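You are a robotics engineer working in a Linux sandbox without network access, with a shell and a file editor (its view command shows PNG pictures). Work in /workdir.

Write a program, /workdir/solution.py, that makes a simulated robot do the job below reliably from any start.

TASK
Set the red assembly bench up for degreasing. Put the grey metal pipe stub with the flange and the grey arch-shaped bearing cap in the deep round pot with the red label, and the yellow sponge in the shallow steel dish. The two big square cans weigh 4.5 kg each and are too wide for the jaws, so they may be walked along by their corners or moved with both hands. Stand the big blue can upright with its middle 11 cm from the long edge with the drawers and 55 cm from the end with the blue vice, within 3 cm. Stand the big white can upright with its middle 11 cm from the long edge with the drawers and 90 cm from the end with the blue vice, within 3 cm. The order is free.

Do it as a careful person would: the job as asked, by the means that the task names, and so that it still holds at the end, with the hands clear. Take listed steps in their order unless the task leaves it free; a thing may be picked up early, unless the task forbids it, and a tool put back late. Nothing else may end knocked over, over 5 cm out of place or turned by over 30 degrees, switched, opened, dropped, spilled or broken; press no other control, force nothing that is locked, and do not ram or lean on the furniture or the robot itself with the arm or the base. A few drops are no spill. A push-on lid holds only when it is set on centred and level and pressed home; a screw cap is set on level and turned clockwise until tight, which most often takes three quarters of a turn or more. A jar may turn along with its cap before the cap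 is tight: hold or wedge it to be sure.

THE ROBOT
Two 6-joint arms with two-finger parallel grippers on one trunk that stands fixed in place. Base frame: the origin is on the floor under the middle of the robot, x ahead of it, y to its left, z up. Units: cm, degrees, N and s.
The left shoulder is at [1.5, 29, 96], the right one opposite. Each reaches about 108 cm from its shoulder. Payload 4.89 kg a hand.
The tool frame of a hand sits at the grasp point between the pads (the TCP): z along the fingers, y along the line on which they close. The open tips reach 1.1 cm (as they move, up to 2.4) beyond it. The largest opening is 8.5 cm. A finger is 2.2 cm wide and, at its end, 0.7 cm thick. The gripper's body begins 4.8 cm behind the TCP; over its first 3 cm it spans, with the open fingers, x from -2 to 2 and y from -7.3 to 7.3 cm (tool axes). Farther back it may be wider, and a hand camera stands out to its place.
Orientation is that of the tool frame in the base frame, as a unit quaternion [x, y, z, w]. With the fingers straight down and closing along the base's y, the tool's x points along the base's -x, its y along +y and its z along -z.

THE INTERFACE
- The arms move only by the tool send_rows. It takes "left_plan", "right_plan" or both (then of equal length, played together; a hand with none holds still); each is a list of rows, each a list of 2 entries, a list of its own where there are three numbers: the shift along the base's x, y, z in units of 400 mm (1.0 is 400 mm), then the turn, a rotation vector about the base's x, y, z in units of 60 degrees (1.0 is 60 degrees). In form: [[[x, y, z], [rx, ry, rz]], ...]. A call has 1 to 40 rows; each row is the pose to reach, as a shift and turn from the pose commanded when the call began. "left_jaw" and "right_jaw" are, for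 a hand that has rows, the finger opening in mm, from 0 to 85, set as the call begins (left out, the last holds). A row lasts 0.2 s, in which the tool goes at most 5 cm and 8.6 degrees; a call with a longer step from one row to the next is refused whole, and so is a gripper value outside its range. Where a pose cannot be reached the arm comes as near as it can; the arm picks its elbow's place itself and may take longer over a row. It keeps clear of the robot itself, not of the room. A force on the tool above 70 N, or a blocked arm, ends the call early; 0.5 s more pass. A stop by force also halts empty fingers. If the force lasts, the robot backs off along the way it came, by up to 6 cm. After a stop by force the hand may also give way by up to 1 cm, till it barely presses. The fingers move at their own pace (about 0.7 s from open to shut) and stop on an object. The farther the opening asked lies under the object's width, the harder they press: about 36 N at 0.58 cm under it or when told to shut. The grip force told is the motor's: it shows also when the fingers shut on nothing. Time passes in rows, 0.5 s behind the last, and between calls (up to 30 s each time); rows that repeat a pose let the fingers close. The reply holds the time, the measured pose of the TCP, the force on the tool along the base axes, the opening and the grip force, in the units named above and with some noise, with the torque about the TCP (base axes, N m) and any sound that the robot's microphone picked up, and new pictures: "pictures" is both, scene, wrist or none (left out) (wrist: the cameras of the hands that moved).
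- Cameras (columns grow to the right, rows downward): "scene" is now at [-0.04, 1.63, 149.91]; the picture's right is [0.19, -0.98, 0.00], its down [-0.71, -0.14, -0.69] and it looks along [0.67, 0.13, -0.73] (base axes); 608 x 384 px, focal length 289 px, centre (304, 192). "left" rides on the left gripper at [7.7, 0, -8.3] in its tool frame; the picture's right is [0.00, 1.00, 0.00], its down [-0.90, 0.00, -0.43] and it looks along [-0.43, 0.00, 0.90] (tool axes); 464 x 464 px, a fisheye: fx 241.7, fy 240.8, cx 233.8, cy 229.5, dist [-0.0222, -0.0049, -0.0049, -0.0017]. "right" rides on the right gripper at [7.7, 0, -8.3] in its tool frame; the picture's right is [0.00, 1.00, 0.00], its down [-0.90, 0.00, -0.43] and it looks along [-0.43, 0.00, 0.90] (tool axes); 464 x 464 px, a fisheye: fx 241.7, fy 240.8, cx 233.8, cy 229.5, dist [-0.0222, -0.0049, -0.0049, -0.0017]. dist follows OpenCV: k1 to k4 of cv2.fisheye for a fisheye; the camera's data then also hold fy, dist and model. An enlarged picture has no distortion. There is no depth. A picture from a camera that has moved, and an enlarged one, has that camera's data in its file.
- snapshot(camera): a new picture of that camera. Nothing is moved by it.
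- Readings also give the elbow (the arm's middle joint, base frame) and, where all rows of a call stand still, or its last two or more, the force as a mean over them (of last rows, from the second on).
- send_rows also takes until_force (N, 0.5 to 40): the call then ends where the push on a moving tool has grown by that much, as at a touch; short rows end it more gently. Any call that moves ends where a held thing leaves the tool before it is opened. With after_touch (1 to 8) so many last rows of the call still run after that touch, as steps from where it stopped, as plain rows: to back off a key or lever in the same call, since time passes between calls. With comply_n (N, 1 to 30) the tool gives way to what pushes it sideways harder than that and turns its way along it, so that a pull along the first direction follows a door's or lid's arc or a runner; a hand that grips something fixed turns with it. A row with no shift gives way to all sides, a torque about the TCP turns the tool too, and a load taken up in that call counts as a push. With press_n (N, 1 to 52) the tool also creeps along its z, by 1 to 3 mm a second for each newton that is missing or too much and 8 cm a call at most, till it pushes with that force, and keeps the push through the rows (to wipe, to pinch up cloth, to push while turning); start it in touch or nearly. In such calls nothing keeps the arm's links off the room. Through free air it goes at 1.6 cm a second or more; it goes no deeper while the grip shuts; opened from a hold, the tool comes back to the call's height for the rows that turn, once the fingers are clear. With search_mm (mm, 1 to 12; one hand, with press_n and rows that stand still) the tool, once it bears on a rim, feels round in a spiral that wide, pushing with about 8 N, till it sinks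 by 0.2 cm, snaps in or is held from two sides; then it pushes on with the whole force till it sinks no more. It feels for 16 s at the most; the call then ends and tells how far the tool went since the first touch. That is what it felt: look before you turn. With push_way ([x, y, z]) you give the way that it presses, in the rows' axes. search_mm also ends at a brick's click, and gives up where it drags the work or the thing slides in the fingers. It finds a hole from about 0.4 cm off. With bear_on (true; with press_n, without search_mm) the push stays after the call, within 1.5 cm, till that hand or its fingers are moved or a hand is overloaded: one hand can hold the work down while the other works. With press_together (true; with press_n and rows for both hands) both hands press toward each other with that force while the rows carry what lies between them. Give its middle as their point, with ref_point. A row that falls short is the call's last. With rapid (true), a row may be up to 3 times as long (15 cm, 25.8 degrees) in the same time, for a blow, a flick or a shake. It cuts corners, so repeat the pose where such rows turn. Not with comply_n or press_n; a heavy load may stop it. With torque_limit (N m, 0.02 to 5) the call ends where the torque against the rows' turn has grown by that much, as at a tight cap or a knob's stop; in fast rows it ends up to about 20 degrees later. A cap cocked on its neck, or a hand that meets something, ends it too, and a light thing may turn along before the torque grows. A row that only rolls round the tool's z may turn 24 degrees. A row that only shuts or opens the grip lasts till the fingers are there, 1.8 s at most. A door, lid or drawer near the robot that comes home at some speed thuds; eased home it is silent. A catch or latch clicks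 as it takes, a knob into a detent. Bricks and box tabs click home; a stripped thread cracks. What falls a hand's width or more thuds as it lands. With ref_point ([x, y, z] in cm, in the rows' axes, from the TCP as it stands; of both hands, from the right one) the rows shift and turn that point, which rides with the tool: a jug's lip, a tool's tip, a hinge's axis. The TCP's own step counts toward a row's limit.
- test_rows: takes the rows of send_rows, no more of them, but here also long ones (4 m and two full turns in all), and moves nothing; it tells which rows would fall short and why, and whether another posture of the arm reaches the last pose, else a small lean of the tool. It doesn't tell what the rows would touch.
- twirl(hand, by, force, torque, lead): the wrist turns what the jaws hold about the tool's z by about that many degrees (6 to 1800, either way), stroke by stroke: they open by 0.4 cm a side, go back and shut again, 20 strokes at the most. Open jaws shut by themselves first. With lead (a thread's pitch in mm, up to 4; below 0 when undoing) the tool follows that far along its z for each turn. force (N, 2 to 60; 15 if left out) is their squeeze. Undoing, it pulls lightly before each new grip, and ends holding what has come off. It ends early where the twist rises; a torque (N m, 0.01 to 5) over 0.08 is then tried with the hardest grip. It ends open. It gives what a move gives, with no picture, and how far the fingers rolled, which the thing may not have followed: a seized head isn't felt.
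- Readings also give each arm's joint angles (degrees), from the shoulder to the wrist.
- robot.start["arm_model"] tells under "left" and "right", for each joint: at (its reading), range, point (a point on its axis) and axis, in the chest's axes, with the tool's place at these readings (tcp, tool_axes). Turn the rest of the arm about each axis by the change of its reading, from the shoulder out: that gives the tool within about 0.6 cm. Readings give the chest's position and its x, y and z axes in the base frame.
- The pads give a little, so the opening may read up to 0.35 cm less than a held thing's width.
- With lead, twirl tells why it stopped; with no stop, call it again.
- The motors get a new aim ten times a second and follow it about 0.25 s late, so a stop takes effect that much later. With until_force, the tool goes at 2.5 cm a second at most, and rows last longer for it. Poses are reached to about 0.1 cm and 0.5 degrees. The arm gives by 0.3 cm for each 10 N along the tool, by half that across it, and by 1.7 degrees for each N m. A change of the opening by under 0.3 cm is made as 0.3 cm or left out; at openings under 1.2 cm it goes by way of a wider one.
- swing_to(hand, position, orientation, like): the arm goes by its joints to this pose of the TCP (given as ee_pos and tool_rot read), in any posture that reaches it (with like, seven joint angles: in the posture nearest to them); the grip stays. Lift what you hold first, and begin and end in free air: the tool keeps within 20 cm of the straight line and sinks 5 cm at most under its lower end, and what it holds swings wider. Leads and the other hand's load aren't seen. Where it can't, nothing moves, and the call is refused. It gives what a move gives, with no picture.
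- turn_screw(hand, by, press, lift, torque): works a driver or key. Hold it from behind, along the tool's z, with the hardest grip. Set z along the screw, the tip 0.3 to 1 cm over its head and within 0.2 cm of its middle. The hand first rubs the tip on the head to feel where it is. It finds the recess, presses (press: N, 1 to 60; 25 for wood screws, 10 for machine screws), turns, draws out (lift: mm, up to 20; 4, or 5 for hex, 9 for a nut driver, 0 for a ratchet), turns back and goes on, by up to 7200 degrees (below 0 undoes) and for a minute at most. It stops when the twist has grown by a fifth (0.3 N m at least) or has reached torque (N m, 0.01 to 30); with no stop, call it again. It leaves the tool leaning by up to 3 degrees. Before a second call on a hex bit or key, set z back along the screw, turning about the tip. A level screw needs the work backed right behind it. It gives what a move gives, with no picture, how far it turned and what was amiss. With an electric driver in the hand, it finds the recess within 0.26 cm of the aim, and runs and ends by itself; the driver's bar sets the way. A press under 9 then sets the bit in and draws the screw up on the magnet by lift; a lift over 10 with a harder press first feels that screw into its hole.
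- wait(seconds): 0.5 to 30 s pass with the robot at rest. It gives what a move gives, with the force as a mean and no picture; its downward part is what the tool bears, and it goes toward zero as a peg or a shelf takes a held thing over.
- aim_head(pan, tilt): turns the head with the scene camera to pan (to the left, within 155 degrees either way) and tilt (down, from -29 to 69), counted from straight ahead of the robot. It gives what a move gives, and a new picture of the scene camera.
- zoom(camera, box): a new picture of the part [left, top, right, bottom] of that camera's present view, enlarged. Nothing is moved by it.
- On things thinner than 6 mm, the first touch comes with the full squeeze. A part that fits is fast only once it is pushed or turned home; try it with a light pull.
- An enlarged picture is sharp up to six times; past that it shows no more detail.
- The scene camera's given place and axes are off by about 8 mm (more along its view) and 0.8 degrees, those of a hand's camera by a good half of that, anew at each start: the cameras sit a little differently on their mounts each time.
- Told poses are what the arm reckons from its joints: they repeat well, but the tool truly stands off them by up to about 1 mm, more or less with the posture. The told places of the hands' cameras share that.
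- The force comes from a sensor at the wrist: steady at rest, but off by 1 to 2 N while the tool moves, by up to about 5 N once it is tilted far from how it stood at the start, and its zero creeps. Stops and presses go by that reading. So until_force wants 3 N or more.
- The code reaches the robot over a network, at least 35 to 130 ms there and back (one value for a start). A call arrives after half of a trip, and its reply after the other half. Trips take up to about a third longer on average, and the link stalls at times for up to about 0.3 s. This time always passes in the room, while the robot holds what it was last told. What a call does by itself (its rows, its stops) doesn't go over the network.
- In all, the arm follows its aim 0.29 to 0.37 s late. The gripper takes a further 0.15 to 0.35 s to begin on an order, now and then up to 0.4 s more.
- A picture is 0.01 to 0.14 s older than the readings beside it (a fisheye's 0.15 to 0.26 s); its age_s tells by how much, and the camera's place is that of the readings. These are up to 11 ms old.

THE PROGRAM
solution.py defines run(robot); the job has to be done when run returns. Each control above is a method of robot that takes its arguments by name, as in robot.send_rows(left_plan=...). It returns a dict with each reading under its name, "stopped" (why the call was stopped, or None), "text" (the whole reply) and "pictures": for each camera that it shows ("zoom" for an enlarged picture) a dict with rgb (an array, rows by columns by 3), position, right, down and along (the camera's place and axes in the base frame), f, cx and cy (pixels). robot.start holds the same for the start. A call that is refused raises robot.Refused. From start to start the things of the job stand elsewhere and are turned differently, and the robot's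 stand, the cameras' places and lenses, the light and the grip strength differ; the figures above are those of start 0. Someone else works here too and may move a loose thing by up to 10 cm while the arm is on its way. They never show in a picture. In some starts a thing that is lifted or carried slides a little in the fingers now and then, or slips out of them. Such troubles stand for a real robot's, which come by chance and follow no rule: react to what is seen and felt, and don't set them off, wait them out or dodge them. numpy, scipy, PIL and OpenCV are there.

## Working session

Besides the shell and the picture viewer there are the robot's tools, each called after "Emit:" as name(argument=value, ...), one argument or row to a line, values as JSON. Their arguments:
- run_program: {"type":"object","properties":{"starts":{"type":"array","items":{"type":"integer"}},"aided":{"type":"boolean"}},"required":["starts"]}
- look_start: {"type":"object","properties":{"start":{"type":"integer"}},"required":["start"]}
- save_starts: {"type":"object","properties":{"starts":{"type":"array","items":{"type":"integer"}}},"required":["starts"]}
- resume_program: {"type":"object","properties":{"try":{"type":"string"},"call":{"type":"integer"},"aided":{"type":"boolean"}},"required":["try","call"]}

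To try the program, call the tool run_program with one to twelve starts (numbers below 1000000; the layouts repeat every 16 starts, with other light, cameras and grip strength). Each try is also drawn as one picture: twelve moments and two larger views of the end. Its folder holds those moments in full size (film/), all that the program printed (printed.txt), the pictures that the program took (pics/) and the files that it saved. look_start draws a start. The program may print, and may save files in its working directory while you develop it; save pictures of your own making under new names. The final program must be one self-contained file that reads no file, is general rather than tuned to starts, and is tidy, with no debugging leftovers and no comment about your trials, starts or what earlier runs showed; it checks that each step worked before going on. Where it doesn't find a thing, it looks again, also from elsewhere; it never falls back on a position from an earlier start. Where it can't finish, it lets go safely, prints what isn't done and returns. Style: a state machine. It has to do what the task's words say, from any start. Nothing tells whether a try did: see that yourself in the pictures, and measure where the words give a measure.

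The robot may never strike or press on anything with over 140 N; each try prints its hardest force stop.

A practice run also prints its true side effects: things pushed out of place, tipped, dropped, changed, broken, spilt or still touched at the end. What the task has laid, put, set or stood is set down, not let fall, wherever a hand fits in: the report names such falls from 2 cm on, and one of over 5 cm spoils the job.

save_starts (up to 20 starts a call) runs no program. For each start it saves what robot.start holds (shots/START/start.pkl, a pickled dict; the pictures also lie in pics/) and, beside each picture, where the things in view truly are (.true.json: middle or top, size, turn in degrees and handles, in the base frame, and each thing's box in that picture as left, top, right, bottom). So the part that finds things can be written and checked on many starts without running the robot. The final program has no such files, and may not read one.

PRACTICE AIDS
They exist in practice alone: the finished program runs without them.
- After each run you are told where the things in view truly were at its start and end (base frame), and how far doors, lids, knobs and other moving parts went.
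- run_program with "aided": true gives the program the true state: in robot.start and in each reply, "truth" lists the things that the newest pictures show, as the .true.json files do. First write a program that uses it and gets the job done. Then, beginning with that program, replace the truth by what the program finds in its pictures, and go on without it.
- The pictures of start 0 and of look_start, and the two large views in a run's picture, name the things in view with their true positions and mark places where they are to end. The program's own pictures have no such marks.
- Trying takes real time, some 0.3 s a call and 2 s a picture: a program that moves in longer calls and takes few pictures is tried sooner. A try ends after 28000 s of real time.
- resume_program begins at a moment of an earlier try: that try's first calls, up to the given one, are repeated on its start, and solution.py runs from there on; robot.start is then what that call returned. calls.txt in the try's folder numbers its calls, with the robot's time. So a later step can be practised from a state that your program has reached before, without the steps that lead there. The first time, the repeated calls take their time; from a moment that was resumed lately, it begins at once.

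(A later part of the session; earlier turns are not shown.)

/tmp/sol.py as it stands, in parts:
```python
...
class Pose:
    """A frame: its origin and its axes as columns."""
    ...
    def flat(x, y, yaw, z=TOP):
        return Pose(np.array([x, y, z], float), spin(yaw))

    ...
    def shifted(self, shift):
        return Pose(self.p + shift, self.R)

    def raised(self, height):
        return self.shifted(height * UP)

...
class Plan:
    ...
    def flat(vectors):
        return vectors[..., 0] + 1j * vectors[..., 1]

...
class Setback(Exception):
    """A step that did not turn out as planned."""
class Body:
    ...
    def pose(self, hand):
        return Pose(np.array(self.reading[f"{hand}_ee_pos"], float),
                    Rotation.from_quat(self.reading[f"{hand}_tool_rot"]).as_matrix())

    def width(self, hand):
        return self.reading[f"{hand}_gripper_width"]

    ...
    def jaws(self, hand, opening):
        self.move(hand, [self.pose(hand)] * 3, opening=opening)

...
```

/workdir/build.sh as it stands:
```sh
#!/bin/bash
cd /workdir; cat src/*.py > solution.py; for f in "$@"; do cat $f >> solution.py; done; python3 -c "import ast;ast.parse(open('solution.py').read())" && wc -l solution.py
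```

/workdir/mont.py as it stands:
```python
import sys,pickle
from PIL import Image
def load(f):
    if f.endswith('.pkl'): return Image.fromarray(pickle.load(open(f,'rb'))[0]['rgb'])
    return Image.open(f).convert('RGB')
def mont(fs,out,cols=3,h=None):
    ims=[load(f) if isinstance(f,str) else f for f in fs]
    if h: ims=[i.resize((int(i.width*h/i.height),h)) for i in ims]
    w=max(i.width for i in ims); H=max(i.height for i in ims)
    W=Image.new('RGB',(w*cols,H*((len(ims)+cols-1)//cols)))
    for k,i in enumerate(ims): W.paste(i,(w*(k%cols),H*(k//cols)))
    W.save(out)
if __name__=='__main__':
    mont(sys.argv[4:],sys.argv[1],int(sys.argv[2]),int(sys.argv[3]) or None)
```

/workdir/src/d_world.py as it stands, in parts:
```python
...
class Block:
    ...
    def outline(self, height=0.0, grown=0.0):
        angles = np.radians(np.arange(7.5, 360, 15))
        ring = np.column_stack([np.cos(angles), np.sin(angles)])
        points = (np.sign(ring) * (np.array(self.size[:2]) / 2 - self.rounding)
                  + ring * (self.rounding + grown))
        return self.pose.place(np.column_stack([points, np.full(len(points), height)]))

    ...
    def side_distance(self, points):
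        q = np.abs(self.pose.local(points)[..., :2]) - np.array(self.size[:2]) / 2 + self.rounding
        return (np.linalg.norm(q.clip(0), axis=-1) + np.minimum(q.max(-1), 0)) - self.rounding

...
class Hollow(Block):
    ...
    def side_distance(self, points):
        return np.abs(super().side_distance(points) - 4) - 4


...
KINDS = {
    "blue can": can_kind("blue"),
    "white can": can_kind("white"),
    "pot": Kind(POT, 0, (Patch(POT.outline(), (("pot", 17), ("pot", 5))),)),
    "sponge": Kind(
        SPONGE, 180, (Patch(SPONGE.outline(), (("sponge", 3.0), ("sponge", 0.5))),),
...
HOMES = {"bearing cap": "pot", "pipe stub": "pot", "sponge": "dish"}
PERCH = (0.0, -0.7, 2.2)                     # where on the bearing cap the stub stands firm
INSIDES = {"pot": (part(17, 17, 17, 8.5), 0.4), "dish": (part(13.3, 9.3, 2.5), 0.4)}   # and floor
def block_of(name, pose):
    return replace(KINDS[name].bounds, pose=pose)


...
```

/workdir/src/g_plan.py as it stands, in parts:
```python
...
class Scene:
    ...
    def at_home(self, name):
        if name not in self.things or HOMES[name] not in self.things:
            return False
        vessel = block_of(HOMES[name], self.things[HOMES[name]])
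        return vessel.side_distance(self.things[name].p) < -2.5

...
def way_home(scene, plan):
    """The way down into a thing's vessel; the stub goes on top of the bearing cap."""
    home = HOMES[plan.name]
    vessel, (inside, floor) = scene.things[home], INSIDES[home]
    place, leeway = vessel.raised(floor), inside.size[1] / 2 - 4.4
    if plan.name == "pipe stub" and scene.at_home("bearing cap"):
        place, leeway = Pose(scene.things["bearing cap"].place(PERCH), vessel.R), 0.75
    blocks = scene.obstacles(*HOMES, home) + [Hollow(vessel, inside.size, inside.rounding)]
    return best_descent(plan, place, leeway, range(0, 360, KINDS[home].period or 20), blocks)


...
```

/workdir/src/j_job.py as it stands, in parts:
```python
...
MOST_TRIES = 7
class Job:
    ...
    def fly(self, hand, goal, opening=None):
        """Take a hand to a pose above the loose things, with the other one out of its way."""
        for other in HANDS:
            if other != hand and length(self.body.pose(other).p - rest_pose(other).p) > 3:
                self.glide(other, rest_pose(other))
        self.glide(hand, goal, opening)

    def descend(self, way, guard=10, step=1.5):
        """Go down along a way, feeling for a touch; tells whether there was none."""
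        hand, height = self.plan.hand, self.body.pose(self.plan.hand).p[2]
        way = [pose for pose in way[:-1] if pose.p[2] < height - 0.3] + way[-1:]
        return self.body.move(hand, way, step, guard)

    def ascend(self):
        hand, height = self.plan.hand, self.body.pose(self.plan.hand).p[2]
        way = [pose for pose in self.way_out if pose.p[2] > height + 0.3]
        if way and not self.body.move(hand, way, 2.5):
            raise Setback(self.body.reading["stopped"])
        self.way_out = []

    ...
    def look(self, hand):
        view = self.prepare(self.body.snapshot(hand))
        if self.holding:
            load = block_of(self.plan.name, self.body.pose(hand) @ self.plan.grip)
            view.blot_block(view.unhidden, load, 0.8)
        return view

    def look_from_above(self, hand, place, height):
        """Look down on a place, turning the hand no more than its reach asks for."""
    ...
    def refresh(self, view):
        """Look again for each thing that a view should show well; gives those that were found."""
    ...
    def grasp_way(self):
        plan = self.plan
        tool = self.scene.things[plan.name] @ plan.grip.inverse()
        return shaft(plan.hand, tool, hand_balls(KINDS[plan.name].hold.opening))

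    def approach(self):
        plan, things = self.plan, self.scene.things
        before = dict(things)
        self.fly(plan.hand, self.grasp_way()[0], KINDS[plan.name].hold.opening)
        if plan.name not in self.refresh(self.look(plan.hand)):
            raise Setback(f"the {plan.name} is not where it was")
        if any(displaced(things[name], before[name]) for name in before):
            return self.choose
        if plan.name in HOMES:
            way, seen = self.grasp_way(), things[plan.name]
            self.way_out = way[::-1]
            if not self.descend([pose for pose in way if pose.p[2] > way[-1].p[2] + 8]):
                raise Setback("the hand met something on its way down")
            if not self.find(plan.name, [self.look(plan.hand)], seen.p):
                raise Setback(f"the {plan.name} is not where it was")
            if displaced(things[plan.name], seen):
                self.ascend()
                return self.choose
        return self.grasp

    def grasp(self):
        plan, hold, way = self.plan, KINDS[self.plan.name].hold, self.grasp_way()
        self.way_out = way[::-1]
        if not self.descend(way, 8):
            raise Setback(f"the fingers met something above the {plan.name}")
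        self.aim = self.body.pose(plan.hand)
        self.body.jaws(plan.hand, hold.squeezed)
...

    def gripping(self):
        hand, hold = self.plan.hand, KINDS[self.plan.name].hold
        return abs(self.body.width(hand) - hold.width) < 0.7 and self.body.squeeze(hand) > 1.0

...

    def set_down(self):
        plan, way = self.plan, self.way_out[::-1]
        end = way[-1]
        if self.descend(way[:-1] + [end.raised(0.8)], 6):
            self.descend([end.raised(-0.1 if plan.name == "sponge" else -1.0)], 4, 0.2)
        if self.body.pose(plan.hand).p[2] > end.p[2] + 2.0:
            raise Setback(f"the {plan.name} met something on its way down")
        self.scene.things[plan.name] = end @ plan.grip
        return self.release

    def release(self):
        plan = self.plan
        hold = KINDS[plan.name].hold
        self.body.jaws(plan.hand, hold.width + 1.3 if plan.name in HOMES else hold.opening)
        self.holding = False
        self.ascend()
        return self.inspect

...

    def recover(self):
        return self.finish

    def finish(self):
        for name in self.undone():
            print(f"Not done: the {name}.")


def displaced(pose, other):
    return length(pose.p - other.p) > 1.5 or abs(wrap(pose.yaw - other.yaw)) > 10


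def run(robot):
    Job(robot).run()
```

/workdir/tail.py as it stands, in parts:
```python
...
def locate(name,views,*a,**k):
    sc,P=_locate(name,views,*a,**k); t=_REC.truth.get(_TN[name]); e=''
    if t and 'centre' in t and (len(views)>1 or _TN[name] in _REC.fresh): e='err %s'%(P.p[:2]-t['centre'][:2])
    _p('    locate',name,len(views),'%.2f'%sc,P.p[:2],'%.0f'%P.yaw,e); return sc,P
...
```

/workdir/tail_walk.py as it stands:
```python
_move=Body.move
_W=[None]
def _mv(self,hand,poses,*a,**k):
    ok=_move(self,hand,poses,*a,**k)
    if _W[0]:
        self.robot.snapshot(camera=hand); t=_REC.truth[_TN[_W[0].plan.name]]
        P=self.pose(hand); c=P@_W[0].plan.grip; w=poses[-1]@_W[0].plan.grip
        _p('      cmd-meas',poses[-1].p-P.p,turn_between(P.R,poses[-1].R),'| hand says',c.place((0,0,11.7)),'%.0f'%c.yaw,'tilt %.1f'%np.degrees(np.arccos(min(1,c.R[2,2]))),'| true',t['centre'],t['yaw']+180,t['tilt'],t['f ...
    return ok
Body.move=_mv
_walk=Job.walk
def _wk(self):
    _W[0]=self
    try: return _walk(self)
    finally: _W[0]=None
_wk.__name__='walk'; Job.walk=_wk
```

```bash
cd /workdir && sed -n '/STATE approach/,$p' runs/012_start0/trace.txt | cut -c1-230; python3 mont.py /tmp/m.png 4 380 $(ls runs/012_start0/pics/*.png | tail -2) $(ls runs/012_start0/film/* | tail -1)
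```

```text
STATE approach bearing cap
  #19 t41 r n12  [32.02, -51.95, 133.96] F [-0.1, 0.0, 0.3] T [0.01, -0.01, 0.01] w 8.51 0.1 
  #20 t44 l n13 {'left_jaw': 50.0} [51.22, 20.89, 116.74] F [-0.3, 0.3, 0.1] T [-0.04, -0.04, 0.01] w 5.04 0.2 
  #21 snapshot {'camera': 'left'}
    locate bearing cap 1 0.91 [51.4  22.29] -18 err [ 0.   -0.11]
    locate pipe stub 1 0.73 [ 60.45 -13.96] 87 err [-0.35  0.24]
  #22 t52 l n16 {'until_force': 10} [51.3, 20.96, 100.8] F [0.1, 0.2, 0.5] T [-0.03, -0.02, 0.02] w 5.04 0.1 
  #23 snapshot {'camera': 'left'}
    locate bearing cap 1 0.90 [51.4  22.29] -19 err [ 0.   -0.11]
STATE grasp bearing cap
  #24 t57 l n10 {'until_force': 8} [51.23, 20.95, 90.8] F [-0.3, -0.1, 0.8] T [0.02, -0.07, 0.0] w 5.04 0.1 
  #25 t59 l n3 {'left_jaw': 0} [51.23, 20.95, 90.8] F [0.0, -0.3, 0.8] T [0.03, -0.04, 0.0] w 0.0 27.7 
  !! Setback('the fingers did not close on the bearing cap')
STATE recover bearing cap
STATE finish bearing cap
```

View /tmp/m.png

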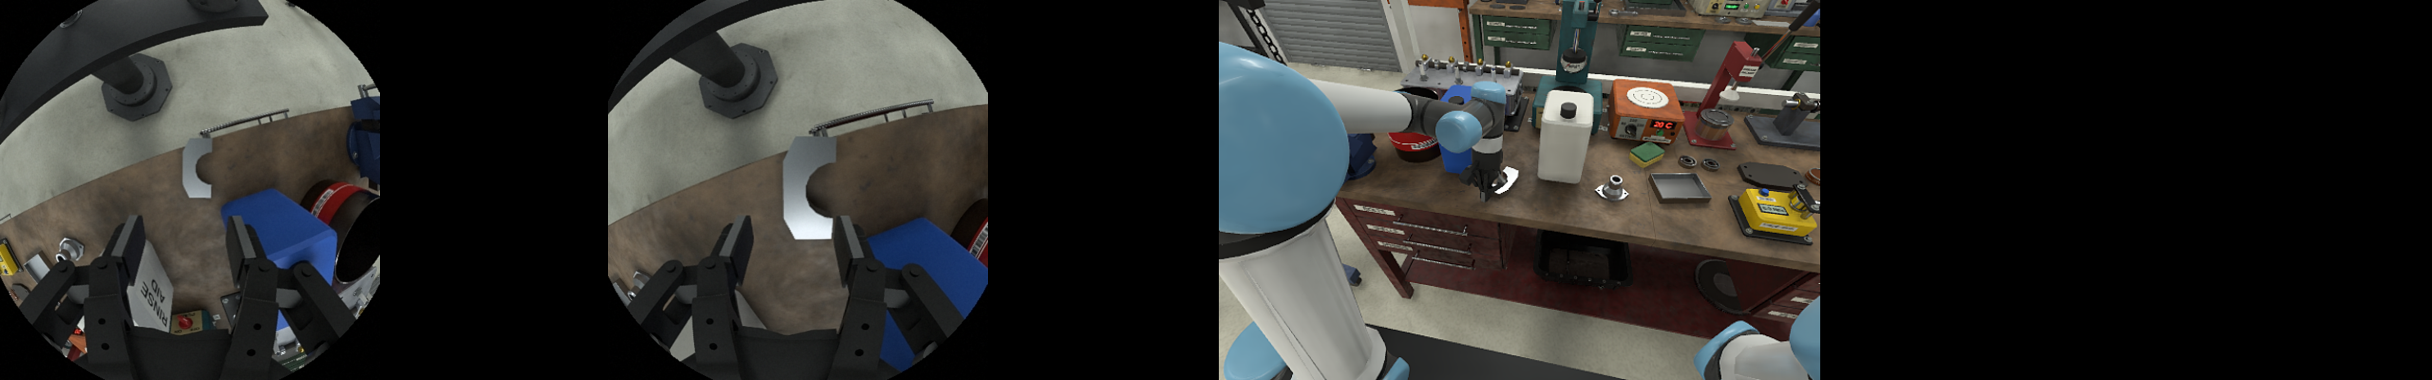

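```bash
cd /workdir && python3 - <<'E'
p='/workdir/src/j_job.py'; s=open(p).read()
a=s.index("    def approach(self):"); b=s.index("    def gripping(self):")
s=s[:a]+'''    def approach(self):
        plan, things = self.plan, self.scene.things
        before = dict(things)
        self.fly(plan.hand, self.grasp_way()[0], KINDS[plan.name].hold.opening)
        if plan.name not in self.refresh(self.look(plan.hand)):
            raise Setback(f"the {plan.name} is not where it was")
        if any(displaced(things[name], before[name]) for name in before):
            return self.choose
        return self.grasp

    def grasp(self):
        plan, hold, way = self.plan, KINDS[self.plan.name].hold, self.grasp_way()
        self.way_out = way[::-1]
        if not self.descend(way, 8):
            raise Setback(f"the fingers met something above the {plan.name}")
        expected = self.scene.things[plan.name]
        score, seen = locate(plan.name, [self.look(plan.hand)], self.scene.bench, self.scene.things,
                             expected.p)
        self.aim = self.body.pose(plan.hand)
        self.body.jaws(plan.hand, hold.squeezed)
        if not self.gripping():
            raise Setback(f"the fingers did not close on the {plan.name}")
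        self.holding = True
        return self.lift if plan.name in HOMES else self.walk

'''+s[b:]
a=s.index("    def set_down(self):"); b=s.index("    def release(self):")
s=s[:a]+'''    def set_down(self):
        plan, way = self.plan, self.way_out[::-1]
        end, stacked = way[-1], 2.2 * (plan.name == "pipe stub" and not plan.handover)
        slow = end.p[2] + stacked + 0.8
        if self.descend([pose for pose in way if pose.p[2] > slow] + [end.raised(stacked + 0.8)], 6):
            self.descend([end.raised(-0.1 if plan.name == "sponge" else -1.0)], 4, 0.2)
        if not self.gripping():
            raise Setback(f"the {plan.name} slipped out")
        if self.body.pose(plan.hand).p[2] > slow + 0.7 * min(self.tries[plan.name, "down"] + 1, 4):
            self.tries[plan.name, "down"] += 1
            raise Setback(f"the {plan.name} met something on its way down")
        self.scene.things[plan.name] = end @ plan.grip
        return self.release

'''+s[b:]
a=s.index("    def recover(self):"); b=s.index("    def finish(self):")
s=s[:a]+'''    def recover(self):
        """Get clear after a setback, keeping hold only of a small thing that is still held well."""
        plan = self.plan
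        if plan is None:
            return self.survey if self.scene and self.tries["survey"] < 3 else self.finish
        if self.holding and plan.name in HOMES and self.gripping():
            self.ascend()
            self.tries[plan.name] += 1
            plan.handover |= self.tries[plan.name] > MOST_TRIES - 2
            return self.carry
        if self.holding:
            below = self.body.pose(plan.hand) @ plan.grip
            self.scene.things[plan.name] = Pose.flat(*below.p[:2], below.yaw)
        hold = KINDS[plan.name].hold
        self.holding = False
        self.body.jaws(plan.hand, max(self.body.width(plan.hand), hold.width) + 1.0
                       if self.body.width(plan.hand) < hold.opening - 1.2 else hold.opening)
        self.ascend()
        return self.search

    def search(self):
        plan = self.plan
        view = self.look_from_above(plan.hand, self.scene.things[plan.name].p, 44)
        if plan.name in self.refresh(view):
            return self.choose
        return self.survey if self.tries["survey"] < 5 else self.finish

'''+s[b:]
open(p,'w').write(s)
p='/workdir/src/g_plan.py'; s=open(p).read()
s=s.replace('''        place, leeway = Pose(scene.things["bearing cap"].place(PERCH), vessel.R), 0.75''','''        perch = scene.things["bearing cap"].place(PERCH)
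        place, leeway = place.shifted((perch - place.p) * (1, 1, 0)), 0.75''')
s=s.replace('''        return vessel.side_distance(self.things[name].p) < -2.5''','''        return vessel.side_distance(block_of(name, self.things[name]).outline()).max() < 0.2''')
open(p,'w').write(s)
p='/workdir/src/d_world.py'; s=open(p).read()
s=s.replace("PERCH = (0.0, -0.7, 2.2)                     #","PERCH = (0.0, -0.7, 0.0)                     #")
open(p,'w').write(s)
E
./build.sh tail.py tail_walk.py
```

```text
1485 solution.py
```

Emit:
run_program(
  starts=[0],
  aided=true,
)

```text
start 0: the program ran to its end; ended at 310 s after 135 calls; force stops 0; side effects: bench sponge was dropped, not set down; sponge was let fall 17 cm into its place; picture: runs/013_start0/film.png
truly, at the start (base frame, cm): greasy water outlet middle [60.8, -14.2, 91.0], turned 91.0 degrees; waste oil pot middle [71.0, 49.0, 96.5], turned -169.0 degrees; greasy main cap middle [51.4, 22.4, 89.1], turned -18.0 degrees; sponge middle [79.3, -25.6, 89.6]; nut dish middle [65.8, -33.3, 89.2], turned 102.0 degrees; wash fluid can middle [68.4, 30.5, 99.7], turned -180.0 degrees; assembly bench top top [82.0, -25.0, 88.0], turned -90.0 degrees; rinse aid can middle [70.9, 1.5, 99.7], turned -180.0 degrees
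truly, at the end (base frame, cm): greasy water outlet middle [70.2, 48.8, 93.6], turned -159.0 degrees; waste oil pot middle [71.0, 49.0, 96.5], turned -169.0 degrees; greasy main cap middle [70.2, 50.0, 89.5], turned 19.0 degrees; sponge middle [75.2, -30.8, 90.8]; nut dish middle [65.8, -33.3, 89.2], turned 102.0 degrees; wash fluid can middle [58.7, 20.3, 99.7], turned -163.0 degrees; assembly bench top top [82.0, -25.0, 88.0], turned -90.0 degrees; rinse aid can middle [57.8, -14.9, 99.7], turned -163.0 degrees; blanking clamp lever middle [97.5, -2.1, 128.2], turned to 0.0 degrees (shut 0.0, open 90.0); vacuum tester clamp middle [97.0, 2.0, 119.6], slid to 0.0 (shut 0.0, open 7.1); sprung blanking pad middle [97.0, 2.0, 111.9], slid to -0.0 (shut 0.0, open 0.9); heater setting dial middle [85.8, -20.0, 93.8], turned to 0.0 degrees (shut 0.0, open 120.0); heater start key middle [86.4, -29.5, 93.6], slid to -0.0 (shut 0.0, open 0.4); blue vice screw middle [43.7, 63.5, 96.1], turned to 864.0 degrees (shut 0.0, open 5760.0); vacuum pump switch middle [86.8, 8.0, 93.3], turned to 0.0 degrees (shut 0.0, open 90.0)
truly, parts that move: vacuum tester clamp slides from 0 (shut) to 71 (open) mm: 0 at the start, 0 to 0 on the way, 0 at the end; blanking clamp lever turns from 0 (shut) to 90 (open) degrees: 0 at the start, 0 to 0 on the way, 0 at the end; sprung blanking pad slides from 0 (shut) to 9 (open) mm: -0 at the start, -0 to -0 on the way, -0 at the end; vacuum pump switch turns from 0 (shut) to 90 (open) degrees: 0 at the start, 0 to 0 on the way, 0 at the end; blue vice jaw slides from 0 (shut) to 80 (open) mm: 12 at the start, 12 to 12 on the way, 12 at the end; blue vice screw turns from 0 (shut) to 5760 (open) degrees: 864 at the start, 864 to 864 on the way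, 864 at the end; torque zero key slides from 0 (shut) to 4 (open) mm: -0 at the start, -0 to -0 on the way, -0 at the end; packer lever turns from 0 (shut) to 80 (open) degrees: -0 at the start, -0 to -0 on the way, -0 at the end
```

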